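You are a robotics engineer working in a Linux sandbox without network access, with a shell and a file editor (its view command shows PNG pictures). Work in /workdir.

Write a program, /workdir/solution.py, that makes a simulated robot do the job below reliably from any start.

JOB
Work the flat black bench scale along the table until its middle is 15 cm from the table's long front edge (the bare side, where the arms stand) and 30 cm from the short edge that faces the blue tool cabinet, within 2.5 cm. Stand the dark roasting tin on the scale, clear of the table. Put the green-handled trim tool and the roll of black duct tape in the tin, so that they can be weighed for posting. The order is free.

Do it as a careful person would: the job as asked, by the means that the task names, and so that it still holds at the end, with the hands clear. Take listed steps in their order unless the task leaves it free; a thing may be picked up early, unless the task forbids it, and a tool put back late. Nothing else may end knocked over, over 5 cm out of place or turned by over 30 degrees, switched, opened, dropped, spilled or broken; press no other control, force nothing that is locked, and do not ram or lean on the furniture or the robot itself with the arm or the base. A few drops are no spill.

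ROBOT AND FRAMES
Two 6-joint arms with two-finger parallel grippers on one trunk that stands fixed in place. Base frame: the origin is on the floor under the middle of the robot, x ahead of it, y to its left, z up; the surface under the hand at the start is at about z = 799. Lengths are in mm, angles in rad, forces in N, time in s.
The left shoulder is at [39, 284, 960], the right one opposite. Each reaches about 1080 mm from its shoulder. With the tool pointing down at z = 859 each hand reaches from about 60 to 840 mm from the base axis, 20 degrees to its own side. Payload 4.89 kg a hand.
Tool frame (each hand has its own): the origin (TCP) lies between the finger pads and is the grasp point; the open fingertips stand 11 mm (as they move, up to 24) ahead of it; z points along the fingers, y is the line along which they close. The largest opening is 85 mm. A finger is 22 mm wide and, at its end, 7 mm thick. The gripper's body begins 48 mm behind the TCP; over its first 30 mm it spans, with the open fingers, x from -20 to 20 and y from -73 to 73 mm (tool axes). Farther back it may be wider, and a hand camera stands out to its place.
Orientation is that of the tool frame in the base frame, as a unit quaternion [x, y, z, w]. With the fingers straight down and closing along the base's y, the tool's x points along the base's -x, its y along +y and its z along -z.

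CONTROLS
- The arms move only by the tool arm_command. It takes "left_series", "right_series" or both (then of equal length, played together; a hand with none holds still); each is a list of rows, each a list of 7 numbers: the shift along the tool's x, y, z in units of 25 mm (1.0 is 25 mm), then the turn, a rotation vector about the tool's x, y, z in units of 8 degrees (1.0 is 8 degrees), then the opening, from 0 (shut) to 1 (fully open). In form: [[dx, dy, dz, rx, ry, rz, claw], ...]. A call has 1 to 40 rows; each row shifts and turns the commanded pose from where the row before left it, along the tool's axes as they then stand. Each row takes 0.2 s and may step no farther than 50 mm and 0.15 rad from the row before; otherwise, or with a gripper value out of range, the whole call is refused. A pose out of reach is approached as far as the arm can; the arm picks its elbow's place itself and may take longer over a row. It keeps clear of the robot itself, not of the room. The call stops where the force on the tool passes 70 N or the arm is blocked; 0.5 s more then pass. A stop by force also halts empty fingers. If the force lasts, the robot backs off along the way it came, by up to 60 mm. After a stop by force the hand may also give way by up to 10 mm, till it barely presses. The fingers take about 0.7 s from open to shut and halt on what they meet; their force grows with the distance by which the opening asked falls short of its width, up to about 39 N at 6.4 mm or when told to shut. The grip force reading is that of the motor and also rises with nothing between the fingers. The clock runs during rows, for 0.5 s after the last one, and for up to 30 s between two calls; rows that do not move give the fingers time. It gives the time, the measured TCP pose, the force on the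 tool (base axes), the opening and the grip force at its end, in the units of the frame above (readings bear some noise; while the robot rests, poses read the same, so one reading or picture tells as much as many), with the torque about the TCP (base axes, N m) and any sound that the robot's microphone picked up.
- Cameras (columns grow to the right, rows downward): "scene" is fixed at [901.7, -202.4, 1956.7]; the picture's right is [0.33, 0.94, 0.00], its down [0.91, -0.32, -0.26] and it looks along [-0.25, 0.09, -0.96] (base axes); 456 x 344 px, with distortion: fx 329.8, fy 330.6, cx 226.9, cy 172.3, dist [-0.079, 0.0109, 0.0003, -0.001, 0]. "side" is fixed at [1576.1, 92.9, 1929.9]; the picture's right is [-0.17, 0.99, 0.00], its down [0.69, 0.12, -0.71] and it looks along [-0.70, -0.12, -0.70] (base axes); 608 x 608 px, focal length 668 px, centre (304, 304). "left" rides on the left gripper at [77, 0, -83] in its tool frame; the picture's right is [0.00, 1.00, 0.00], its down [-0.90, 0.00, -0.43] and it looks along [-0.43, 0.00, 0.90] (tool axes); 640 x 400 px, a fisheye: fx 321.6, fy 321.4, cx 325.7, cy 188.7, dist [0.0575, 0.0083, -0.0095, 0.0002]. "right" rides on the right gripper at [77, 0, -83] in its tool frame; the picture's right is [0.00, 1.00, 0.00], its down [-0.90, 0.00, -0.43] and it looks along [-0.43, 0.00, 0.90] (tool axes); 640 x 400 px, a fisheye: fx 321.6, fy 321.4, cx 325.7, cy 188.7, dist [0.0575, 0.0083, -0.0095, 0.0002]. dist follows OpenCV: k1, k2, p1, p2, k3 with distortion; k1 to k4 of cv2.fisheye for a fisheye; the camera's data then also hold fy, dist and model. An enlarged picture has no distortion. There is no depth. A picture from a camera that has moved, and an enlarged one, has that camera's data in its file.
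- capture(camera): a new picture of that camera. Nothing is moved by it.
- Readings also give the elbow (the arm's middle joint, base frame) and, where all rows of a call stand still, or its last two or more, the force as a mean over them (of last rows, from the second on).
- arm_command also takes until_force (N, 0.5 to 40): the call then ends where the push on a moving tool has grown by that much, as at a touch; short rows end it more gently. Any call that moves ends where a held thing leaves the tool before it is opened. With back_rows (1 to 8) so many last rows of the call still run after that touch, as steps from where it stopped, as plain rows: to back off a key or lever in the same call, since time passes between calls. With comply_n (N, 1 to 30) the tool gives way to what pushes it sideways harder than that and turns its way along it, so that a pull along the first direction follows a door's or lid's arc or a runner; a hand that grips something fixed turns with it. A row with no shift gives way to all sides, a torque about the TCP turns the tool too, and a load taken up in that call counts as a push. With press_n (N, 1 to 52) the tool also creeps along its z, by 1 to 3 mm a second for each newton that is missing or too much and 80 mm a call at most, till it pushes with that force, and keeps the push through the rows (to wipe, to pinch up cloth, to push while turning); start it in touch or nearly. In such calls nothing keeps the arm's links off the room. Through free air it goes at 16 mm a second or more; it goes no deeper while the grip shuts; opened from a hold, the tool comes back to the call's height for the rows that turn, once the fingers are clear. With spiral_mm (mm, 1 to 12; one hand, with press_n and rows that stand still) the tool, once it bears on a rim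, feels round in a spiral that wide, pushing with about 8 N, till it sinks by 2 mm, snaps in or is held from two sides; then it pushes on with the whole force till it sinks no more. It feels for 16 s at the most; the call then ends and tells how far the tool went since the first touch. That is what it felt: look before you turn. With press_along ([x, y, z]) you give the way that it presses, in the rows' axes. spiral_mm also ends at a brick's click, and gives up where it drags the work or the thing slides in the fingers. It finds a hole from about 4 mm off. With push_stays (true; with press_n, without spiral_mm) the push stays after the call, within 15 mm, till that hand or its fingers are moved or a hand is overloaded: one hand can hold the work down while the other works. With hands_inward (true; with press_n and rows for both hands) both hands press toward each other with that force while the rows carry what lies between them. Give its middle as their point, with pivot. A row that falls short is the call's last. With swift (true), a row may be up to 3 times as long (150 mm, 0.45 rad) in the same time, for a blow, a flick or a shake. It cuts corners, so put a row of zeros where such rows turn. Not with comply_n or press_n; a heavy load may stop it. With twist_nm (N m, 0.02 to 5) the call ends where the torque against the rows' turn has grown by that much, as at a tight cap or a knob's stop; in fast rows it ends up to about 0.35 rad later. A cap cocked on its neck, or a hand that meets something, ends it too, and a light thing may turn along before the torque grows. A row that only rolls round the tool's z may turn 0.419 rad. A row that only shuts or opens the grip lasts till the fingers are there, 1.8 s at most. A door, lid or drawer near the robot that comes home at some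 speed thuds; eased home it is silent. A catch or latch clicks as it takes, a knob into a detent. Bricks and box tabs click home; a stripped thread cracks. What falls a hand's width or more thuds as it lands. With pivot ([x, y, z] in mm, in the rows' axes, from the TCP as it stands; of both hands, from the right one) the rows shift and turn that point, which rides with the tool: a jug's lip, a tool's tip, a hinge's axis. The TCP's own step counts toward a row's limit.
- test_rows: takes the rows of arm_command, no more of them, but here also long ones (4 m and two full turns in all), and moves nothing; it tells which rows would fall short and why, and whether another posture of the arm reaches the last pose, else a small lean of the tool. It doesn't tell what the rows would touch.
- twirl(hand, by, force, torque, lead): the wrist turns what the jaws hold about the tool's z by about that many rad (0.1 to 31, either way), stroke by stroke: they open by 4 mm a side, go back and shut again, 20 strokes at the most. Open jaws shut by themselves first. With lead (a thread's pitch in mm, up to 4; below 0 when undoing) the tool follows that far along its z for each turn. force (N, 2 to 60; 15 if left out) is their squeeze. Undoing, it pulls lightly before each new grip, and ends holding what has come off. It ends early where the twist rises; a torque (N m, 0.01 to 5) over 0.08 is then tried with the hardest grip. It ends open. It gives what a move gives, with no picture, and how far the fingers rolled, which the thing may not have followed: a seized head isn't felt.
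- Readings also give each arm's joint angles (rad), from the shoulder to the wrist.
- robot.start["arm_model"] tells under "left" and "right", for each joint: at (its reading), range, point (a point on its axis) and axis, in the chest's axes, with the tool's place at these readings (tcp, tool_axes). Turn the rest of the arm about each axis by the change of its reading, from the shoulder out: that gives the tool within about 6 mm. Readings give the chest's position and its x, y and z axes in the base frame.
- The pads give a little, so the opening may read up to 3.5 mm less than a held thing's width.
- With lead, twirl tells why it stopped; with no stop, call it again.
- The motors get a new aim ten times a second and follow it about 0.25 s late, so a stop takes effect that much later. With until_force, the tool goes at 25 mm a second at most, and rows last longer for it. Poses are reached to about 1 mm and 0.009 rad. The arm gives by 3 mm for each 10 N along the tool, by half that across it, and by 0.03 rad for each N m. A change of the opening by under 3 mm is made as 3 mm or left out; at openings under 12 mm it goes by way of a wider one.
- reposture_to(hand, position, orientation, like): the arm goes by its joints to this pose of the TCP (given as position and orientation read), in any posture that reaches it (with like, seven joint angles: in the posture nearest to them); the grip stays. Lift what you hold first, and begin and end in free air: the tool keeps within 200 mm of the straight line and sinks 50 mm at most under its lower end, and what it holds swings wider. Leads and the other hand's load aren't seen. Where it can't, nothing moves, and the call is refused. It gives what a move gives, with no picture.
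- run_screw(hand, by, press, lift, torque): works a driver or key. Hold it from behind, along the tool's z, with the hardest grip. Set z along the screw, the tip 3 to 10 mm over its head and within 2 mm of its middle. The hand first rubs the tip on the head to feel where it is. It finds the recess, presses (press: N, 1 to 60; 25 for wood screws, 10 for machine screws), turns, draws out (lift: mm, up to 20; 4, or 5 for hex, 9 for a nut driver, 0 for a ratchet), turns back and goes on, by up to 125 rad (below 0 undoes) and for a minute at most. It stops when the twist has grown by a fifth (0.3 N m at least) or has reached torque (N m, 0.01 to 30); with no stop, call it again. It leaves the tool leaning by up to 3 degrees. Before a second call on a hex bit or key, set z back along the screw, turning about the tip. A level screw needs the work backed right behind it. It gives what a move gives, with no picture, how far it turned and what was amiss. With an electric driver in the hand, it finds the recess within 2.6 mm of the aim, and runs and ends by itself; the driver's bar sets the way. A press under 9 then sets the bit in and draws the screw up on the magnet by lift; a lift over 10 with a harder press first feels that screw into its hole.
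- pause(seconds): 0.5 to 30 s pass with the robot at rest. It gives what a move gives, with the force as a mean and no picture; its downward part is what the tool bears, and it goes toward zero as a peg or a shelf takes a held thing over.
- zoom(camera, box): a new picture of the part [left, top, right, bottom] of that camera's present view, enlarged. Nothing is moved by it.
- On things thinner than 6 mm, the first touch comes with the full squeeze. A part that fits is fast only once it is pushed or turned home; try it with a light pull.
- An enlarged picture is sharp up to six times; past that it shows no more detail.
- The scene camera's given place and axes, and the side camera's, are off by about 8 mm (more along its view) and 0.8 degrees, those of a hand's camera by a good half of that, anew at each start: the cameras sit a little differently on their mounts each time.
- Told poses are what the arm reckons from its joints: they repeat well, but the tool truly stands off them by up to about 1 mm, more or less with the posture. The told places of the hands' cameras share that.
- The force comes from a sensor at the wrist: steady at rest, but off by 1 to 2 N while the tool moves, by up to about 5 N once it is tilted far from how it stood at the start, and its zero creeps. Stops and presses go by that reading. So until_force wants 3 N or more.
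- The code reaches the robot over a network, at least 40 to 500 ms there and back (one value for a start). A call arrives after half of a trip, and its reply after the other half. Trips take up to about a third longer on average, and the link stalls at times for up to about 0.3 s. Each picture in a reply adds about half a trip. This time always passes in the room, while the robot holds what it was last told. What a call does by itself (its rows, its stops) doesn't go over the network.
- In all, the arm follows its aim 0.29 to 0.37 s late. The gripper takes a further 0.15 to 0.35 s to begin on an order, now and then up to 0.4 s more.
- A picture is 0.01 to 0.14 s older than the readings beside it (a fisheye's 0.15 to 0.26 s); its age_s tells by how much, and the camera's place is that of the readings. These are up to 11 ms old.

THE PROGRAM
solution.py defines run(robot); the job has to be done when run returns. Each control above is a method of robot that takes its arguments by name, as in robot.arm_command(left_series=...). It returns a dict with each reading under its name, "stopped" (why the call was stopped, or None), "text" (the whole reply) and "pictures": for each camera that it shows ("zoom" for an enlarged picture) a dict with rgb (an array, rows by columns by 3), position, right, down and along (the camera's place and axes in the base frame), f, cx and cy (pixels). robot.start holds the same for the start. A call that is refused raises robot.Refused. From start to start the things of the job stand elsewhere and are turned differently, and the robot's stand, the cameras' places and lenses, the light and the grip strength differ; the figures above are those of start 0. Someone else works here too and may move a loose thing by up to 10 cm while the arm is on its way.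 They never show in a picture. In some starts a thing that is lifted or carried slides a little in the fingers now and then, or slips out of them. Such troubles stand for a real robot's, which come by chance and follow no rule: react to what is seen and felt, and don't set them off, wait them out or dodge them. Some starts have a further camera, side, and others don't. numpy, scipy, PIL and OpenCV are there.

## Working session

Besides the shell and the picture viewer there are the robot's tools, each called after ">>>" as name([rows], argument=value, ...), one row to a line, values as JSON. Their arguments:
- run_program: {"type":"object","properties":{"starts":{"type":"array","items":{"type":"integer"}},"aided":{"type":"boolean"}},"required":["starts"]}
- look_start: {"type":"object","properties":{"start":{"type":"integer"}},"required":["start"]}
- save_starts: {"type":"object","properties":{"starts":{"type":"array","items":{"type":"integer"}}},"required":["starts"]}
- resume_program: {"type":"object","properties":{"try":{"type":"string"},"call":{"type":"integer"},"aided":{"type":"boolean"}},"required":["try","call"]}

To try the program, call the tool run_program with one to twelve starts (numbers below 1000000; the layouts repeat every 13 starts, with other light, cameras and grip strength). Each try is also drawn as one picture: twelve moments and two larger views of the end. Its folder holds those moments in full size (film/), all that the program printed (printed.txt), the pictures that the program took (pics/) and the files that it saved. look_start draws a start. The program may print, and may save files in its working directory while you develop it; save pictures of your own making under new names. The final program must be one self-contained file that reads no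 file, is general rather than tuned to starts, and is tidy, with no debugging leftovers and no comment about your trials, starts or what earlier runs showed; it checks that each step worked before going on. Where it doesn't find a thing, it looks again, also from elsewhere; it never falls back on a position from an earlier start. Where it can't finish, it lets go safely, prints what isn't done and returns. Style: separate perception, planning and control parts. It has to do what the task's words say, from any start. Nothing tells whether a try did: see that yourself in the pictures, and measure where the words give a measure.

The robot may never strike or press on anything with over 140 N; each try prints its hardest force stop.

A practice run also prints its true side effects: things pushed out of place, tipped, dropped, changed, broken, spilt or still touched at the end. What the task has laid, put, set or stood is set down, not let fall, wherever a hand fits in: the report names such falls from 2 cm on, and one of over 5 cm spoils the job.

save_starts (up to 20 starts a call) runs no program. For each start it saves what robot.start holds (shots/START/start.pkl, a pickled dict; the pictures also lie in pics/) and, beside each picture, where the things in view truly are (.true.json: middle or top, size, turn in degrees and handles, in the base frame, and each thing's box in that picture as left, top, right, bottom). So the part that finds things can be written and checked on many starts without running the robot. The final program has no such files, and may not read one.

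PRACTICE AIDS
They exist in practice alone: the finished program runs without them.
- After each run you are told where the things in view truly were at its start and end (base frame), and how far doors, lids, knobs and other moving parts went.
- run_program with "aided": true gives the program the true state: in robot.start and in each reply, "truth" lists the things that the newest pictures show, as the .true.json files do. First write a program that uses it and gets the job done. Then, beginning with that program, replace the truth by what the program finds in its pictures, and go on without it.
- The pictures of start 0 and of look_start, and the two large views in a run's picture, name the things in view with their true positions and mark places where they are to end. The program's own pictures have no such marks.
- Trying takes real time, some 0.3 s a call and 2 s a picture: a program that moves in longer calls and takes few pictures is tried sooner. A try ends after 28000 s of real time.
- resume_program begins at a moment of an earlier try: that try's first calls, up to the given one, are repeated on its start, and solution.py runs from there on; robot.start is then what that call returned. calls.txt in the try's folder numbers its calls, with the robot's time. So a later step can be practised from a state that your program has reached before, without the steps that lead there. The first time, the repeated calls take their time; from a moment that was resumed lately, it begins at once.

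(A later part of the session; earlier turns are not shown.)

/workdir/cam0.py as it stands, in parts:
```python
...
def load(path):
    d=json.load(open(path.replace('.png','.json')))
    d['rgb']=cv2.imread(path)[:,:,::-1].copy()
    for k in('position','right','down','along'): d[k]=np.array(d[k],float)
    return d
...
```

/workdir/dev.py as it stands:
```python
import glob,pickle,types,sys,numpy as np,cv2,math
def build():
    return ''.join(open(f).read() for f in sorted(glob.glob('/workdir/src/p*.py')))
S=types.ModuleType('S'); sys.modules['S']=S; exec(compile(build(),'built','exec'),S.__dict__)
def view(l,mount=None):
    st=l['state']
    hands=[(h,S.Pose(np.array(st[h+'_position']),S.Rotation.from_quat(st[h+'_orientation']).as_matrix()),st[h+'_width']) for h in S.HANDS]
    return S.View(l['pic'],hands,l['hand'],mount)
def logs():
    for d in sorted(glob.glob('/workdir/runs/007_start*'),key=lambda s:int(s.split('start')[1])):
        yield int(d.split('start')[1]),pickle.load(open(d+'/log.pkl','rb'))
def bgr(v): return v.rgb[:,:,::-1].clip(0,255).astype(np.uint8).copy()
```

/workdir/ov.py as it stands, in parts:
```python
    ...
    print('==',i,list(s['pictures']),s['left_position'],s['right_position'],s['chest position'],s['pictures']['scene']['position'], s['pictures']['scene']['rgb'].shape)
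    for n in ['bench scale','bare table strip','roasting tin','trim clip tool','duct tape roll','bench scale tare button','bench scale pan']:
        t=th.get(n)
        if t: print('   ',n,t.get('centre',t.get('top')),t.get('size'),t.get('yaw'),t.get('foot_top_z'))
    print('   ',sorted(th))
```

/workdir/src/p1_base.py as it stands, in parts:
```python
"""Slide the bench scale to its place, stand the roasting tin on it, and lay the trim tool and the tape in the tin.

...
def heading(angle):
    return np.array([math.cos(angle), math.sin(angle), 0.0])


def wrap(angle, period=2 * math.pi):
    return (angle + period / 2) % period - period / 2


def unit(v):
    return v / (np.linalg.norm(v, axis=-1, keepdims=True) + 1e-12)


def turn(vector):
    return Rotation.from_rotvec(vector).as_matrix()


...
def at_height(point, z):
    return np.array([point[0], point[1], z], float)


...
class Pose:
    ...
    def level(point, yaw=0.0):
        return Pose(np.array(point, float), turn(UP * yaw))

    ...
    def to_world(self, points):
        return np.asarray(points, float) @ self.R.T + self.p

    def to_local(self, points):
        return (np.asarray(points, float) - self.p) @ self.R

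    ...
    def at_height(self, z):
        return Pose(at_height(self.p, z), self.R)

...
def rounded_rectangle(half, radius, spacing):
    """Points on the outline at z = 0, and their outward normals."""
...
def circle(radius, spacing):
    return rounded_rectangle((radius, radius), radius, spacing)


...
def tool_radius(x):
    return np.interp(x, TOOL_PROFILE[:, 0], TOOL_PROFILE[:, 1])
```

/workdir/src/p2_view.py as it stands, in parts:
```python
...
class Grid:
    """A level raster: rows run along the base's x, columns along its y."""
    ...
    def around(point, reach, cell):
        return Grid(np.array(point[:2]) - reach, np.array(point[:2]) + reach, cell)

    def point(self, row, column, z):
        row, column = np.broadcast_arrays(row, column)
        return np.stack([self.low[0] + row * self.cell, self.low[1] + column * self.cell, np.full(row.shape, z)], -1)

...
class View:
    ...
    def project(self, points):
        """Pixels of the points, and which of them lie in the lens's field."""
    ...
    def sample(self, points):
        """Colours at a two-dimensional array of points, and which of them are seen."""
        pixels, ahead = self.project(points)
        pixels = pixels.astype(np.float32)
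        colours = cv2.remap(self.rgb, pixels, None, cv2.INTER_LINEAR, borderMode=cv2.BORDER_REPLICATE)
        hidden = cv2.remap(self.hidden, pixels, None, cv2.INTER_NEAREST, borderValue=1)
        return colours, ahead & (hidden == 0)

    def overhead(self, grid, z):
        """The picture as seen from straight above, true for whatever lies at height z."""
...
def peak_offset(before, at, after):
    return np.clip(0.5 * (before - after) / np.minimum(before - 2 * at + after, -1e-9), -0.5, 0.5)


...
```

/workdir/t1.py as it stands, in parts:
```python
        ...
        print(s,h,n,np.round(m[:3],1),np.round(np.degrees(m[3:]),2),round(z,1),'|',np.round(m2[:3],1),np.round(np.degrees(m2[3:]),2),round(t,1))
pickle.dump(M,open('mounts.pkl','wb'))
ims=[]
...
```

View /workdir/v/a.png

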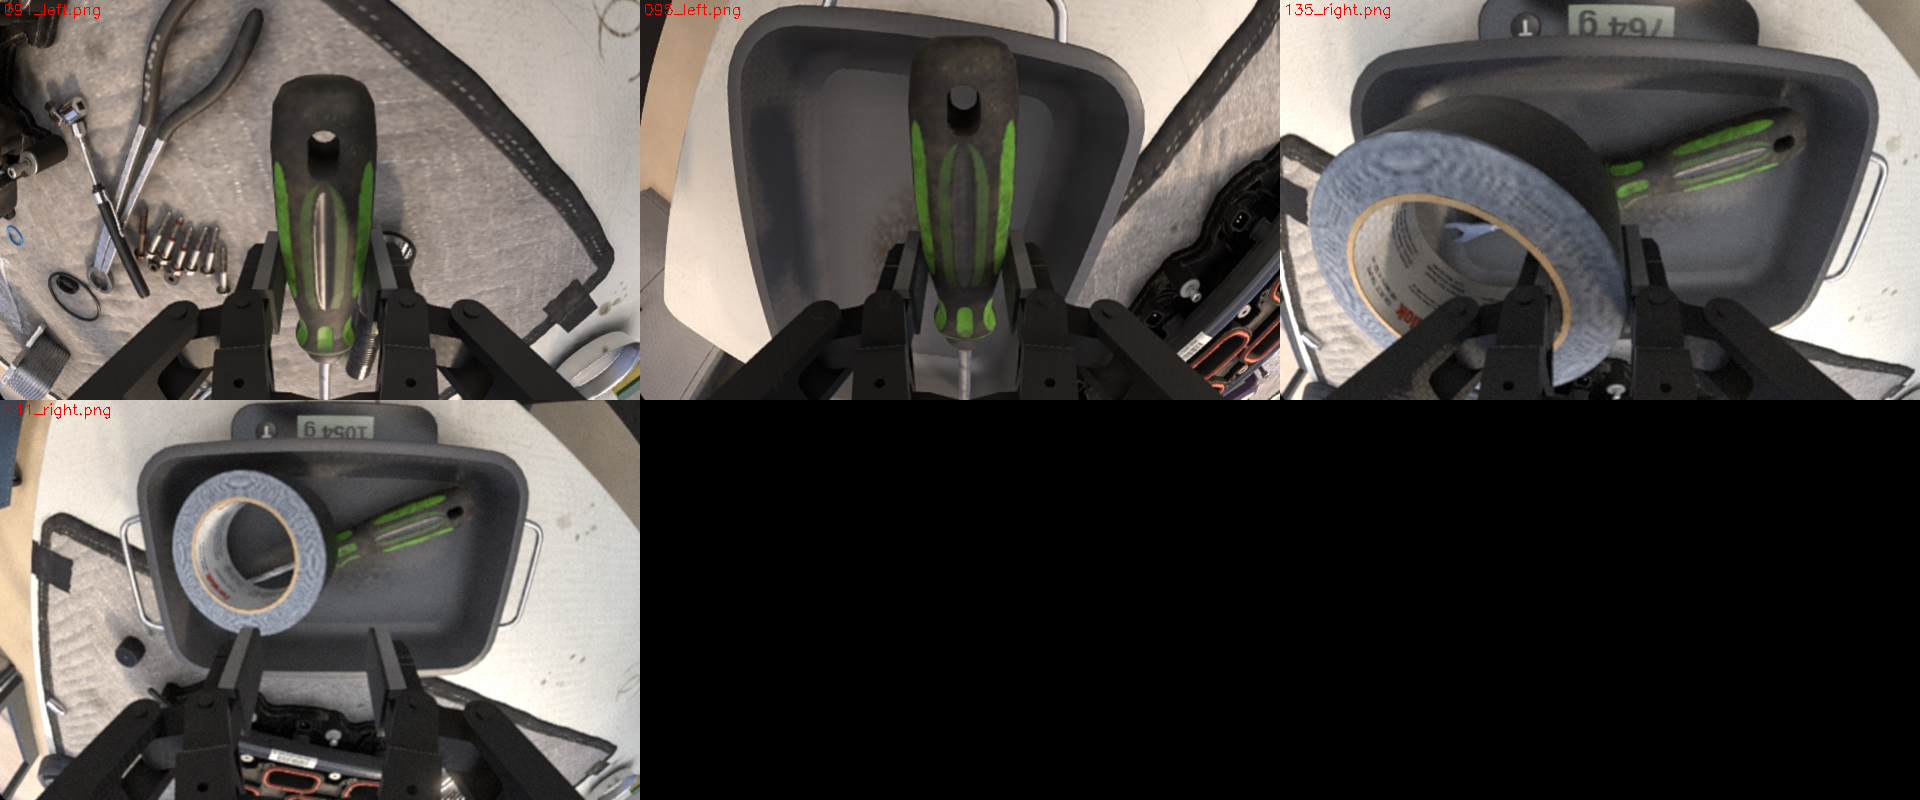

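```bash
cd /workdir && cat > src/p3_find.py <<'E'
# ======================================================================================================
# Perception: finding things by their edges
# ======================================================================================================

# What the inside of an edge looks like, as weights on the outward change of the log of red, green and blue.
DARK, LIGHT, WARM, COOL, GREEN = range(5)
CUES = np.array([(0.33, 0.33, 0.33), (-0.33, -0.33, -0.33), (-1.6, 0, 1.6), (1.0, 0, -1.5), (0.8, -1.8, 1.0)], np.float32)


def log_colour(rgb):
    return np.log(rgb + 14)


@dataclass
class Edges:
    """Points on a thing's edges, their outward normals, the edges' directions there, and their cues."""
    points: np.ndarray
    normals: np.ndarray
    tangents: np.ndarray
    cues: np.ndarray

    @staticmethod
    def flat(outline, cue, shift=(0, 0, 0)):
        points, normals = outline
        return Edges(points + shift, normals, np.cross(UP, normals), np.full(len(points), cue))

    @staticmethod
    def join(*parts):
        return Edges(*(np.concatenate(column) for column in zip(*(vars(part).values() for part in parts))))

    def pick(self, which):
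        return Edges(*(column[which] for column in vars(self).values()))


def scale_edges(eye):
    body = Edges.flat(rounded_rectangle(SCALE_HALF, SCALE_CORNER, 7), DARK)
    facing = ((eye - body.points) * body.normals).sum(axis=1) > 0
    body.points[facing, 2] -= SCALE_HEIGHT - 3
    return Edges.join(body, Edges.flat(rounded_rectangle(DISPLAY_HALF, 1, 4), LIGHT, (DISPLAY_X, 0, 0)))


def tin_edges(eye):
    return Edges.flat(rounded_rectangle(TIN_HALF, TIN_CORNER, 8), DARK)


def tape_edges(eye):
    return Edges.join(Edges.flat(circle(TAPE_RADIUS, 5), COOL), Edges.flat(circle(CORE_OUTER, 4), WARM))


def tool_edges(eye):
    """The outline of the handle, which is a body of revolution, as seen from the eye."""
    x = np.concatenate([[-63.5, -62.5], np.arange(-61, 60, 3.0)])
    radius, slope = tool_radius(x), tool_radius(x + 0.5) - tool_radius(x - 0.5)
    toward, away = unit(eye * [0, 1, 1]), math.hypot(eye[1], eye[2])
    beside, parts = np.cross([1, 0, 0], toward), []
    cosine = (radius + slope * (eye[0] - x)) / away
    for side in (-1, 1):
        out = cosine[:, None] * toward + side * np.sqrt(np.maximum(0, 1 - cosine ** 2))[:, None] * beside
        points = x[:, None] * [1, 0, 0] + radius[:, None] * out
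        normals = unit(out - slope[:, None] * [1, 0, 0])
        green = (x > TOOL_GREEN[0][0]) & (x < TOOL_GREEN[0][1])
        parts.append(Edges(points, normals, unit(np.cross(normals, eye - points)),
                           np.where(green, GREEN, DARK)).pick(np.abs(cosine) < 1))
    return Edges.join(*parts)


@dataclass
class Shape:
    name: str
    edges: callable
    height: float
    reach: float
    period: float


SCALE = Shape("scale", scale_edges, SCALE_HEIGHT, 140, 2 * math.pi)
TIN = Shape("tin", tin_edges, TIN_HEIGHT, 175, math.pi)
TAPE = Shape("tape", tape_edges, TAPE_HEIGHT, 62, 0)
TOOL = Shape("trim tool", tool_edges, TOOL_AXIS_HEIGHT, 70, 2 * math.pi)


@dataclass
class Sighting:
    pose: Pose
    fit: float
    seen: float


def guess_poses(shape, view, z, low, high, count):
    """The likeliest level poses of the shape with its origin at height z between two corners."""
    cell = max(2.0, shape.reach / 45)
    half = int(shape.reach / cell) + 1
    grid = Grid(np.array(low[:2]) - half * cell, np.array(high[:2]) + half * cell, cell)
    colours, seen = view.overhead(grid, z)
    seen = cv2.erode(seen.astype(np.uint8), np.ones((5, 5), np.uint8))
    edges = shape.edges(UP * 1e4)
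    slopes = {}
    for cue in np.unique(edges.cues):
        image = cv2.GaussianBlur(log_colour(colours) @ CUES[cue], (0, 0), 0.7)
        slope = np.dstack(np.gradient(image))
        slope *= (seen / (np.linalg.norm(slope, axis=2) + 0.05))[..., None]
        slopes[cue] = cv2.GaussianBlur(slope, (0, 0), 1.0)
    yaws = np.arange(0, shape.period, 4 * DEG) if shape.period else [0.0]
    rows, columns = grid.shape[0] - 2 * half, grid.shape[1] - 2 * half
    scores = np.zeros((len(yaws), rows, columns), np.float32)
    for score, yaw in zip(scores, yaws):
        spin = turn(UP * yaw)[:2].T
        cells = np.round(edges.points @ spin / cell).astype(int) + half
        for (i, j), normal, cue in zip(cells, (edges.normals @ spin).astype(np.float32), edges.cues):
            window = slopes[cue][i:i + rows, j:j + columns]
            score += window[..., 0] * normal[0] + window[..., 1] * normal[1]
    poses = []
    for _ in range(count):
        k, i, j = np.unravel_index(scores.argmax(), scores.shape)
        poses.append(Pose.level(grid.point(i + half, j + half, z), yaws[k]))
        scores[np.abs(wrap(np.array(yaws) - yaws[k], shape.period or 1)) < 30 * DEG,
               max(0, i - 6):i + 7, max(0, j - 6):j + 7] = -np.inf
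    return poses


def match_edges(shape, view, pose, reach):
    """For each edge point in view: the plane through the camera in which the picture shows that edge.

    Gives the local points, the planes' normals scaled to give pixels, the edges' strengths, and the share in view.
    """
    edges = shape.edges(pose.to_local(view.camera.p))
    points, normals = pose.to_world(edges.points), edges.normals @ pose.R.T
    tangents = edges.tangents @ pose.R.T
    pixel = np.linalg.norm(points - view.camera.p, axis=1) / view.lens["f"]
    across = unit(np.cross(tangents, points - view.camera.p))
    across *= np.sign((across * normals).sum(axis=1))[:, None]
    span = max(3.0, reach / np.median(pixel))
    steps = np.arange(-math.ceil(span) - 3, math.ceil(span) + 3.1, 0.5)
    probes = points[:, None] + (across * pixel[:, None])[:, None] * steps[:, None]
    profile, seen = 0, True
    for sideways in (-1.2, 0, 1.2):
        colours, visible = view.sample(probes + (tangents * pixel[:, None] * sideways)[:, None])
        profile, seen = profile + (log_colour(colours) * CUES[edges.cues][:, None]).sum(axis=2) / 3, seen & visible
    rise = cv2.filter2D(profile, -1, np.array([[-1, -2, -3, -3, -2, 0, 2, 3, 3, 2, 1]], np.float32) / 11)
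    clear = cv2.erode(seen.astype(np.uint8), np.ones((1, 9), np.uint8)) > 0
    peak = (rise >= np.roll(rise, 1, axis=1)) & (rise > np.roll(rise, -1, axis=1)) & (np.abs(steps) <= span) & clear
    strength = np.where(peak, np.maximum(rise, 0) / (np.abs(rise) + 0.12), 0)
    best = (strength * (1 - 0.5 * (steps / span) ** 2)).argmax(axis=1).clip(1, len(steps) - 2)
    each = np.arange(len(points))
    offset = steps[best] + 0.5 * peak_offset(*(rise[each, best + k] for k in (-1, 0, 1)))
    planes = unit(np.cross(tangents, points + across * (pixel * offset)[:, None] - view.camera.p)) / pixel[:, None]
    in_view = clear[:, len(steps) // 2]
    return edges.points[in_view], planes[in_view], strength[each, best][in_view], in_view.mean()


def refine(shape, views, start, reach, lift=2.0, tilt=0.3 * DEG):
    """Fit the shape's pose to the views, from a start that is off by up to `reach`; `lift` and `tilt` free it."""
    spread = np.array([3 * reach, 3 * reach, lift, tilt, tilt, 30 * DEG if shape.period else 0.01 * DEG])

    def posed(x):
        return Pose(start.p + x[:3], turn(x[3:]) @ start.R)

    def gaps(x, matches):
        pose = posed(x)
        return np.concatenate([((pose.to_world(points) - view.camera.p) * planes).sum(axis=1)
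                               for view, (points, planes, _, _) in zip(views, matches)])

    x, nudges = np.zeros(6), np.diag([0.1, 0.1, 0.1, 1e-3, 1e-3, 1e-3])
    for share in (1, 1, 0.6, 0.35, 0.2, 0.1, 0.1):
        matches = [match_edges(shape, view, posed(x), reach * share) for view in views]
        strength = np.concatenate([match[2] for match in matches])
        if len(strength) < 12:
            return Sighting(start, 0.0, 0.0)
        for _ in range(4):
            gap = gaps(x, matches)
            slope = np.stack([(gaps(x + nudge, matches) - gap) / nudge.sum() for nudge in nudges], axis=1)
            softness = max(1.0, 1.5 * np.median(np.abs(gap)))
            weight = 0.3 * strength ** 2 / (softness ** 2 + gap ** 2)
            x -= np.linalg.solve(slope.T * weight @ slope + np.diag(spread ** -2.0),
                                 slope.T * weight @ gap + x / spread ** 2)
    agrees = (np.abs(gaps(x, matches)) < 1.8) * np.clip(strength / 0.5, 0, 1)
    return Sighting(posed(x), agrees.mean(), max(match[3] for match in matches))


def search(shape, view, z, low, high):
    """The best sighting of the shape between two corners."""
    sightings = [refine(shape, [view], guess, 12) for guess in guess_poses(shape, view, z, low, high, 4)]
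    return max(sightings, key=lambda s: s.fit * math.sqrt(s.seen))
E
cat > t2.py <<'E'
from dev import *
import time
M=pickle.load(open('mounts.pkl','rb'))
def true_pose(shape,truth):
    n={'scale':'bench scale','tin':'roasting tin','tape':'duct tape roll','trim tool':'trim clip tool'}[shape.name]
    t=truth[n]; c=np.array(t['centre'],float); 
    if shape is S.TOOL:
        a=math.radians(t['yaw']+122); return S.Pose.level(S.at_height(c-58*S.heading(a),815.5),a)
    return S.Pose.level(S.at_height(c,t['foot_top_z'][1]),math.radians(t['yaw']+90))
def draw(v,shape,pose,k=2):
    im=cv2.resize(bgr(v),None,fx=k,fy=k,interpolation=cv2.INTER_CUBIC)
    e=shape.edges(pose.to_local(v.camera.p)); px,ok=v.project(pose.to_world(e.points))
    for p in px[ok]: cv2.circle(im,tuple(np.round(((p+0.5)*k-0.5)*16).astype(int)),16,(0,0,255),-1,cv2.LINE_AA,4)
    return im
if __name__=='__main__':
  shape=getattr(S,sys.argv[1]); idx=[int(a) for a in sys.argv[2].split(',')]
  ims=[]
  for s,log in logs():
    for k in idx:
        l=log[k]; v=view(l,M[s,l['hand']]); tp=true_pose(shape,l['truth'])
        t=time.time()
        r=S.search(shape,v,tp.p[2],tp.p-[250,300,0],tp.p+[200,250,0]); t=time.time()-t
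        r2=S.refine(shape,[v],r.pose,4,lift=30)
        print(s,k,'err',np.round(tp.to_local(r.pose.p),1),'yaw %.1f fit %.2f seen %.2f t %.1f'%(math.degrees(S.wrap(r.pose.yaw-tp.yaw,shape.period or 1e-9)),r.fit,r.seen,t),'| free z',np.round(r2.pose.p-tp.p,1),round(r2.fit,2))
        ims.append(draw(v,shape,r.pose,1))
  while len(ims)%3: ims.append(ims[-1]*0)
  cv2.imwrite('v/a.png',np.vstack([np.hstack(ims[i:i+3]) for i in range(0,min(12,len(ims)),3)]))
E
python3 t2.py SCALE 0,6,7; python3 t2.py TIN 8,14
```

```text
0 0 err [ 2.3 -0.3 -2.2] yaw -0.4 fit 0.82 seen 0.85 t 0.6 | free z [ 3.9  3.2 -6.4] 0.96
0 6 err [ 0.1 -0.9 -1.2] yaw -0.2 fit 0.91 seen 1.00 t 0.6 | free z [ 0.4 -0.8 -1.5] 0.91
0 7 err [-0.2 -1.   0.3] yaw -0.0 fit 0.96 seen 0.47 t 0.6 | free z [ 0.1 -1.1  0.3] 0.97
1 0 err [ 1.6  1.6 -1.6] yaw -0.3 fit 0.82 seen 0.84 t 0.6 | free z [ 2.3  4.1 -4.6] 0.83
1 6 err [-1.6  0.3 -0.5] yaw 0.1 fit 0.99 seen 1.00 t 0.6 | free z [-1.6 -0.4 -0.5] 0.99
1 7 err [-2.6  0.2  0.8] yaw -0.0 fit 0.94 seen 0.49 t 0.6 | free z [-2.5 -1.   0.8] 0.96
3 0 err [ 1.3  0.8 -0.5] yaw -0.2 fit 0.81 seen 0.84 t 0.6 | free z [ 1.2  1.7 -1.3] 0.81
3 6 err [-0.6  0.7  0.2] yaw 0.1 fit 0.96 seen 1.00 t 0.6 | free z [-0.8  0.3  0.2] 0.96
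3 7 err [-0.4  0.8  1.1] yaw -0.0 fit 0.94 seen 0.42 t 0.6 | free z [-0.8  0.4  1.1] 0.94
4 0 err [ 4.1  4.1 -1.5] yaw -0.4 fit 0.82 seen 0.85 t 0.6 | free z [ 3.8  8.1 -5. ] 0.98
4 6 err [0.4 2.7 0.1] yaw 0.2 fit 0.97 seen 1.00 t 0.6 | free z [-0.8  2.7  0.1] 0.97
4 7 err [0.1 2.8 1.3] yaw 0.0 fit 0.90 seen 0.49 t 0.6 | free z [-1.3  2.4  1.5] 0.92
5 0 err [ 1.3  1.7 -1.8] yaw -0.3 fit 0.82 seen 0.85 t 0.6 | free z [ 1.9  4.1 -4.8] 0.83
5 6 err [-1.7  0.8 -0.3] yaw 0.0 fit 0.99 seen 1.00 t 0.6 | free z [-1.9  0.  -0.4] 0.99
5 7 err [-1.8  1.2  0.8] yaw -0.1 fit 1.00 seen 0.51 t 0.6 | free z [-2.2  0.3  0.8] 1.0
6 0 err [ 0.9  0.4 -1.5] yaw -0.7 fit 0.86 seen 0.83 t 0.6 | free z [ 4.5  6.  -7.8] 0.88
6 6 err [-0.5  0.8 -1.6] yaw 0.0 fit 0.95 seen 1.00 t 0.6 | free z [-0.8  0.6 -2. ] 0.95
6 7 err [-0.3  0.6 -0.5] yaw 0.0 fit 0.93 seen 0.49 t 0.6 | free z [-0.6  0.4 -0.6] 0.96
7 0 err [ 1.3 -0.9 -1.3] yaw -0.4 fit 0.94 seen 0.84 t 0.5 | free z [ 2.6  1.  -3.9] 0.98
7 6 err [-1.3 -0.4 -0.6] yaw -0.1 fit 0.99 seen 1.00 t 0.6 | free z [-1.  -0.9 -0.8] 0.99
7 7 err [-1.5 -0.5  1.1] yaw -0.1 fit 0.94 seen 0.49 t 0.6 | free z [-1.2 -1.1  1.2] 0.96
8 0 err [ 2.3  1.  -0.9] yaw 0.0 fit 0.81 seen 0.84 t 0.6 | free z [ 2.4  2.5 -2.5] 0.81
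8 6 err [-0.1  1.1  0.6] yaw 0.2 fit 0.99 seen 1.00 t 0.5 | free z [-0.6  0.9  0.7] 0.99
8 7 err [-0.7  0.9  1.7] yaw 0.1 fit 0.82 seen 0.66 t 0.6 | free z [-1.2  0.6  1.7] 0.88
10 0 err [ 1.6 -0.1 -0.8] yaw -0.8 fit 0.81 seen 0.75 t 0.5 | free z [ 3.3  2.5 -3.8] 0.8
10 6 err [-1.1  0.7 -0.6] yaw -0.1 fit 0.91 seen 1.00 t 0.6 | free z [-1.4  0.2 -0.7] 0.91
10 7 err [-1.8  1.1  1.2] yaw -0.0 fit 0.91 seen 0.47 t 0.6 | free z [-2.3  0.1  1.4] 0.93
11 0 err [ 1.4  1.7 -2. ] yaw -0.4 fit 0.80 seen 0.92 t 0.6 | free z [ 3.2  7.2 -8.4] 0.82
11 6 err [-0.   1.  -1.3] yaw 0.1 fit 0.88 seen 1.00 t 0.5 | free z [-0.6  1.  -1.6] 0.88
11 7 err [-0.4  0.8  0.2] yaw 0.1 fit 0.87 seen 0.49 t 0.6 | free z [-0.7  0.6  0.2] 0.89
12 0 err [ 0.   0.8 -0.6] yaw 0.1 fit 0.86 seen 0.71 t 0.5 | free z [ 0.7  1.2 -2.4] 0.84
12 6 err [-1.1  0.6 -0.8] yaw -0.3 fit 0.90 seen 1.00 t 0.6 | free z [-1.3  0.1 -1.1] 0.9
12 7 err [-1.4  0.7  1.2] yaw -0.1 fit 0.91 seen 0.47 t 0.6 | free z [-1.6 -0.   1.3] 0.93
15 0 err [ 1.8  0.9 -0.2] yaw -0.5 fit 0.86 seen 0.74 t 0.6 | free z [ 1.8  2.3 -1.3] 0.83
15 6 err [0.7 1.  0.4] yaw 0.1 fit 0.98 seen 1.00 t 0.5 | free z [0.2 1.2 0.5] 0.98
15 7 err [0.7 2.1 1.7] yaw 0.1 fit 0.93 seen 0.47 t 0.6 | free z [-0.5  2.   1.9] 0.97
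0 8 err [-9.5 -0.3  1. ] yaw 0.1 fit 0.90 seen 0.64 t 0.2 | free z [-9.6 -0.9  1.6] 0.9
0 14 err [-0.6 -0.3  0.1] yaw 0.0 fit 0.88 seen 1.00 t 0.2 | free z [-0.5 -0.3  0.2] 0.88
1 8 err [ 4.4 -0.8 -0.4] yaw 2.7 fit 0.67 seen 0.96 t 0.2 | free z [-3.9 -0.9 -1.5] 0.63
1 14 err [ 0.3  0.3 -0. ] yaw 0.1 fit 0.89 seen 1.00 t 0.2 | free z [-0.2 -0.4  0. ] 0.89
3 8 err [ 0.9 -0.5 -0.2] yaw 0.1 fit 0.91 seen 1.00 t 0.2 | free z [-0.7  0.7 -0.2] 0.91
3 14 err [ 0.8 -0.5 -0.3] yaw 0.1 fit 0.91 seen 1.00 t 0.2 | free z [-0.6  0.6 -0.3] 0.91
4 8 err [ 9.6 -1.2  1.3] yaw 0.1 fit 0.80 seen 1.00 t 0.2 | free z [-10.    2.1   2.3] 0.8
4 14 err [-0.3 -1.9  0.3] yaw 0.0 fit 0.81 seen 1.00 t 0.2 | free z [0.5 1.8 0.4] 0.81
5 8 err [-1.   0.2 -0.1] yaw -0.1 fit 0.92 seen 1.00 t 0.2 | free z [-0.9 -0.4 -0.2] 0.92
5 14 err [-0.5 -0.1 -0.3] yaw -0.2 fit 0.93 seen 1.00 t 0.2 | free z [-0.3 -0.4 -0.3] 0.93
6 8 err [-0.6 -0.  -0.3] yaw 0.2 fit 0.99 seen 1.00 t 0.2 | free z [-0.5  0.2 -0.4] 0.99
6 14 err [-0.   0.5  0.7] yaw 0.2 fit 1.00 seen 1.00 t 0.2 | free z [0.2 0.6 0.9] 1.0
7 8 err [10.9  0.4  1.3] yaw 0.3 fit 0.82 seen 1.00 t 0.2 | free z [-11.4  -0.6   2. ] 0.83
7 14 err [0.4 0.5 1.6] yaw 0.6 fit 0.89 seen 1.00 t 0.2 | free z [-0.3 -0.4  2.1] 0.89
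8 8 err [ 0.9 -0.2  0.2] yaw -0.0 fit 0.92 seen 1.00 t 0.2 | free z [-0.6  0.7  0.3] 0.92
8 14 err [ 0.2 -0.5 -0.4] yaw -0.2 fit 0.83 seen 1.00 t 0.2 | free z [ 0.1  0.5 -0.4] 0.83
10 8 err [-5.9  1.1 -0.4] yaw 2.6 fit 0.72 seen 0.87 t 0.2 | free z [-5.1  0.1 -2. ] 0.74
10 14 err [ 4.7 -0.2  0.8] yaw -3.1 fit 0.72 seen 1.00 t 0.2 | free z [4.4 0.2 1.8] 0.7
11 8 err [ 0.7  8.  -0.8] yaw -0.3 fit 0.90 seen 0.77 t 0.2 | free z [-7.7 -0.7 -1.3] 0.92
11 14 err [ 1.  -8.1 -0.7] yaw -0.3 fit 0.76 seen 1.00 t 0.2 | free z [ 7.7  2.3 -1. ] 0.77
12 8 err [-1.3  0.9 -0.1] yaw 0.5 fit 0.94 seen 0.91 t 0.2 | free z [-1.4  0.7 -0.2] 0.94
12 14 err [-0.4  0.3 -0.4] yaw 0.3 fit 0.96 seen 1.00 t 0.2 | free z [-0.4  0.2 -0.5] 0.96
15 8 err [-1.   0.2  0.7] yaw 0.3 fit 0.99 seen 0.92 t 0.2 | free z [-1.1  0.2  1. ] 0.99
15 14 err [0.4 0.5 0.7] yaw 0.4 fit 1.00 seen 1.00 t 0.2 | free z [0.4 0.5 0.9] 1.0
```

```bash
cd /workdir && cat > t3.py <<'E'
from t2 import *
L=dict(logs()); ims=[]
for s,k in [(0,8),(1,8),(4,8),(10,14),(11,14),(7,14)]:
    l=L[s][k]; v=view(l,M[s,l['hand']]); tp=true_pose(S.TIN,l['truth'])
    g=S.Grid.around(tp.p,200,0.65); c,seen=v.overhead(g,847)
    ims.append((255*(c[:,:,::-1]/255)**0.7).astype(np.uint8))
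cv2.imwrite('v/a.png',np.vstack([np.hstack(ims[:3]),np.hstack(ims[3:])]))
E
python3 t3.py
```

```text
(no output)
```

View /workdir/v/a.png

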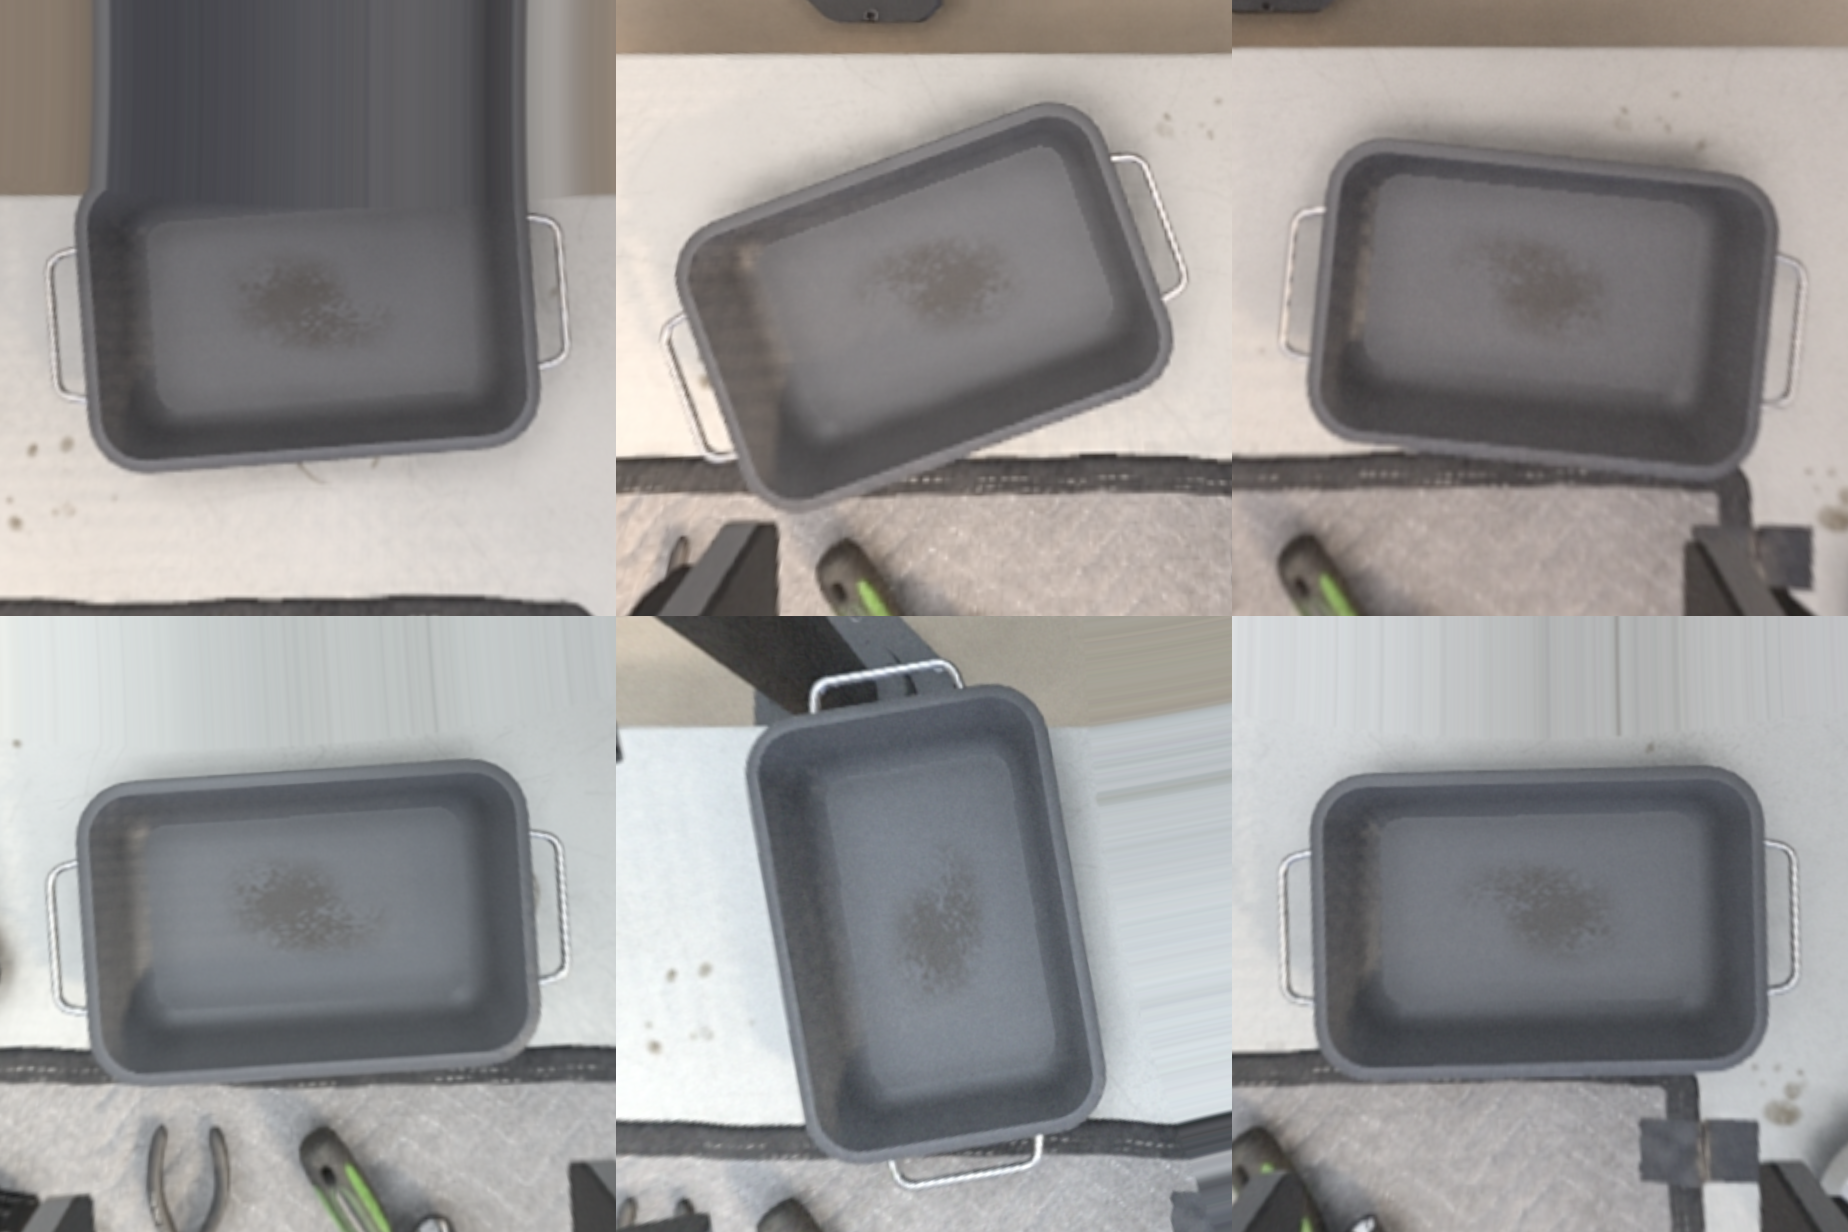

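```bash
cd /workdir && python3 - <<'E'
import re
s=open('src/p3_find.py').read()
s=s.replace('''    return Edges.flat(rounded_rectangle(TIN_HALF, TIN_CORNER, 8), DARK)
''','''    return Edges.join(*(Edges.flat(rounded_rectangle(np.subtract(TIN_HALF, inset), TIN_CORNER - inset, 9), DARK)
                        for inset in (0, TIN_FLANGE)))
''')
s=s.replace("refine(shape, [view], guess, 12)","refine(shape, [view], guess, 7)")
open('src/p3_find.py','w').write(s)
E
cat > t4.py <<'E'
from t2 import *
shape=getattr(S,sys.argv[1]); idx=[int(a) for a in sys.argv[2].split(',')]
acc={}
for s,log in logs():
    for k in idx:
        l=log[k]; v=view(l,M[s,l['hand']]); tp=true_pose(shape,l['truth'])
        r=S.refine(shape,[v],tp,4,lift=0.01)
        pts,pl,st,_=S.match_edges(shape,v,r.pose,4)
        e=shape.edges(r.pose.to_local(v.camera.p))
        n={tuple(np.round(p[:2],1)):nn for p,nn in zip(e.points,e.normals)}
        for p,q,w in zip(pts,pl,st):
            key=tuple(np.round(p[:2],1)); nn=r.pose.R@n[key]
            d=-((r.pose.to_world(p)-v.camera.p)@q)/(nn@q)
            acc.setdefault(key,[]).append((d,w))
im=np.full((1000,1000,3),255,np.uint8); k=450/shape.reach
for key,a in acc.items():
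    a=np.array(a); c=(int(500+key[1]*k),int(500+key[0]*k))
    cv2.circle(im,c,int(1+5*a[:,1].mean()),(0,0,255),1); cv2.putText(im,'%d'%round(10*np.median(a[:,0])),(c[0]-8,c[1]-6),0,0.35,(0,0,0),1,cv2.LINE_AA)
cv2.imwrite('v/%s.png'%sys.argv[3],im)
E
python3 t2.py TIN 8,14; python3 t4.py TIN 14 a;  python3 t4.py SCALE 6 b; python3 -c "
import cv2,numpy as np
cv2.imwrite('v/a.png',np.hstack([cv2.imread('v/a.png'),cv2.imread('v/b.png')])[130:870])"
```

```text
0 8 err [-0.8 -0.4  0.1] yaw 0.1 fit 1.00 seen 0.66 t 0.3 | free z [-0.8 -0.5  0.2] 1.0
0 14 err [-0.  -0.4 -0.8] yaw 0.2 fit 0.94 seen 1.00 t 0.3 | free z [ 0.2 -0.4 -0.9] 0.94
1 8 err [ 0.1  0.1 -0.9] yaw 0.1 fit 0.95 seen 0.96 t 0.3 | free z [ 0.1 -0.1 -1.3] 0.95
1 14 err [ 0.1  0.3 -0.8] yaw 0.1 fit 0.94 seen 1.00 t 0.3 | free z [ 0.1 -0.3 -0.9] 0.94
3 8 err [ 0.4 -0.5 -1.2] yaw 0.2 fit 0.95 seen 1.00 t 0.3 | free z [-0.1  0.5 -1.5] 0.96
3 14 err [ 0.5 -0.5 -1. ] yaw 0.2 fit 0.96 seen 1.00 t 0.3 | free z [-0.2  0.6 -1.1] 0.96
4 8 err [ 9.  -1.6  0.8] yaw 0.1 fit 0.76 seen 1.00 t 0.3 | free z [-8.9  2.5  1.1] 0.76
4 14 err [-0.4 -1.9 -0.5] yaw 0.1 fit 0.90 seen 1.00 t 0.3 | free z [ 0.6  1.8 -0.6] 0.9
5 8 err [-0.4  0.  -1.2] yaw -0.2 fit 0.95 seen 1.00 t 0.3 | free z [-0.2 -0.1 -1.6] 0.95
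5 14 err [-0.3 -0.1 -1.1] yaw -0.3 fit 0.96 seen 1.00 t 0.3 | free z [-0.1 -0.2 -1.2] 0.96
6 8 err [-0.5  1.4 -1.3] yaw 0.2 fit 0.85 seen 1.00 t 0.3 | free z [ 0.2  1.6 -1.9] 0.85
6 14 err [0.1 0.5 0.2] yaw 0.2 fit 1.00 seen 1.00 t 0.3 | free z [0.3 0.5 0.3] 1.0
7 8 err [ 0.5  0.3 -0.4] yaw 0.3 fit 0.94 seen 0.99 t 0.3 | free z [-0.3 -0.3 -0.5] 0.93
7 14 err [0.6 0.5 0. ] yaw 0.5 fit 0.89 seen 1.00 t 0.3 | free z [-0.6 -0.4  0.1] 0.89
8 8 err [-0.5 -0.4 -1. ] yaw -0.1 fit 0.96 seen 1.00 t 0.3 | free z [ 1.  -0.3 -1.4] 0.95
8 14 err [-0.1 -0.6 -1.2] yaw -0.1 fit 0.92 seen 1.00 t 0.3 | free z [ 0.5  0.3 -1.3] 0.92
10 8 err [ 0.7 -0.1 -1. ] yaw -0.1 fit 0.85 seen 0.87 t 0.3 | free z [ 1.  -0.2 -1.7] 0.84
10 14 err [-0.5  0.3 -0.7] yaw -0.2 fit 0.87 seen 1.00 t 0.3 | free z [-0.5  0.2 -0.8] 0.87
11 8 err [ 0.7 -0.7 -1.9] yaw -0.3 fit 0.92 seen 0.81 t 0.3 | free z [ 0.9  0.8 -2.6] 0.92
11 14 err [ 0.7 -8.2 -1.1] yaw -0.2 fit 0.73 seen 1.00 t 0.3 | free z [ 7.9  2.  -1.5] 0.73
12 8 err [-0.   0.1 -1.5] yaw 0.5 fit 0.95 seen 0.92 t 0.3 | free z [ 0.6  0.1 -2.3] 0.91
12 14 err [-0.2  0.2 -1. ] yaw 0.4 fit 0.98 seen 1.00 t 0.3 | free z [-0.1  0.2 -1.1] 0.98
15 8 err [ 0.3  0.7 -0.5] yaw 0.2 fit 0.99 seen 0.93 t 0.3 | free z [ 0.6  0.7 -0.8] 0.97
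15 14 err [0.6 0.4 0.1] yaw 0.4 fit 1.00 seen 1.00 t 0.3 | free z [0.7 0.4 0.2] 1.0
```

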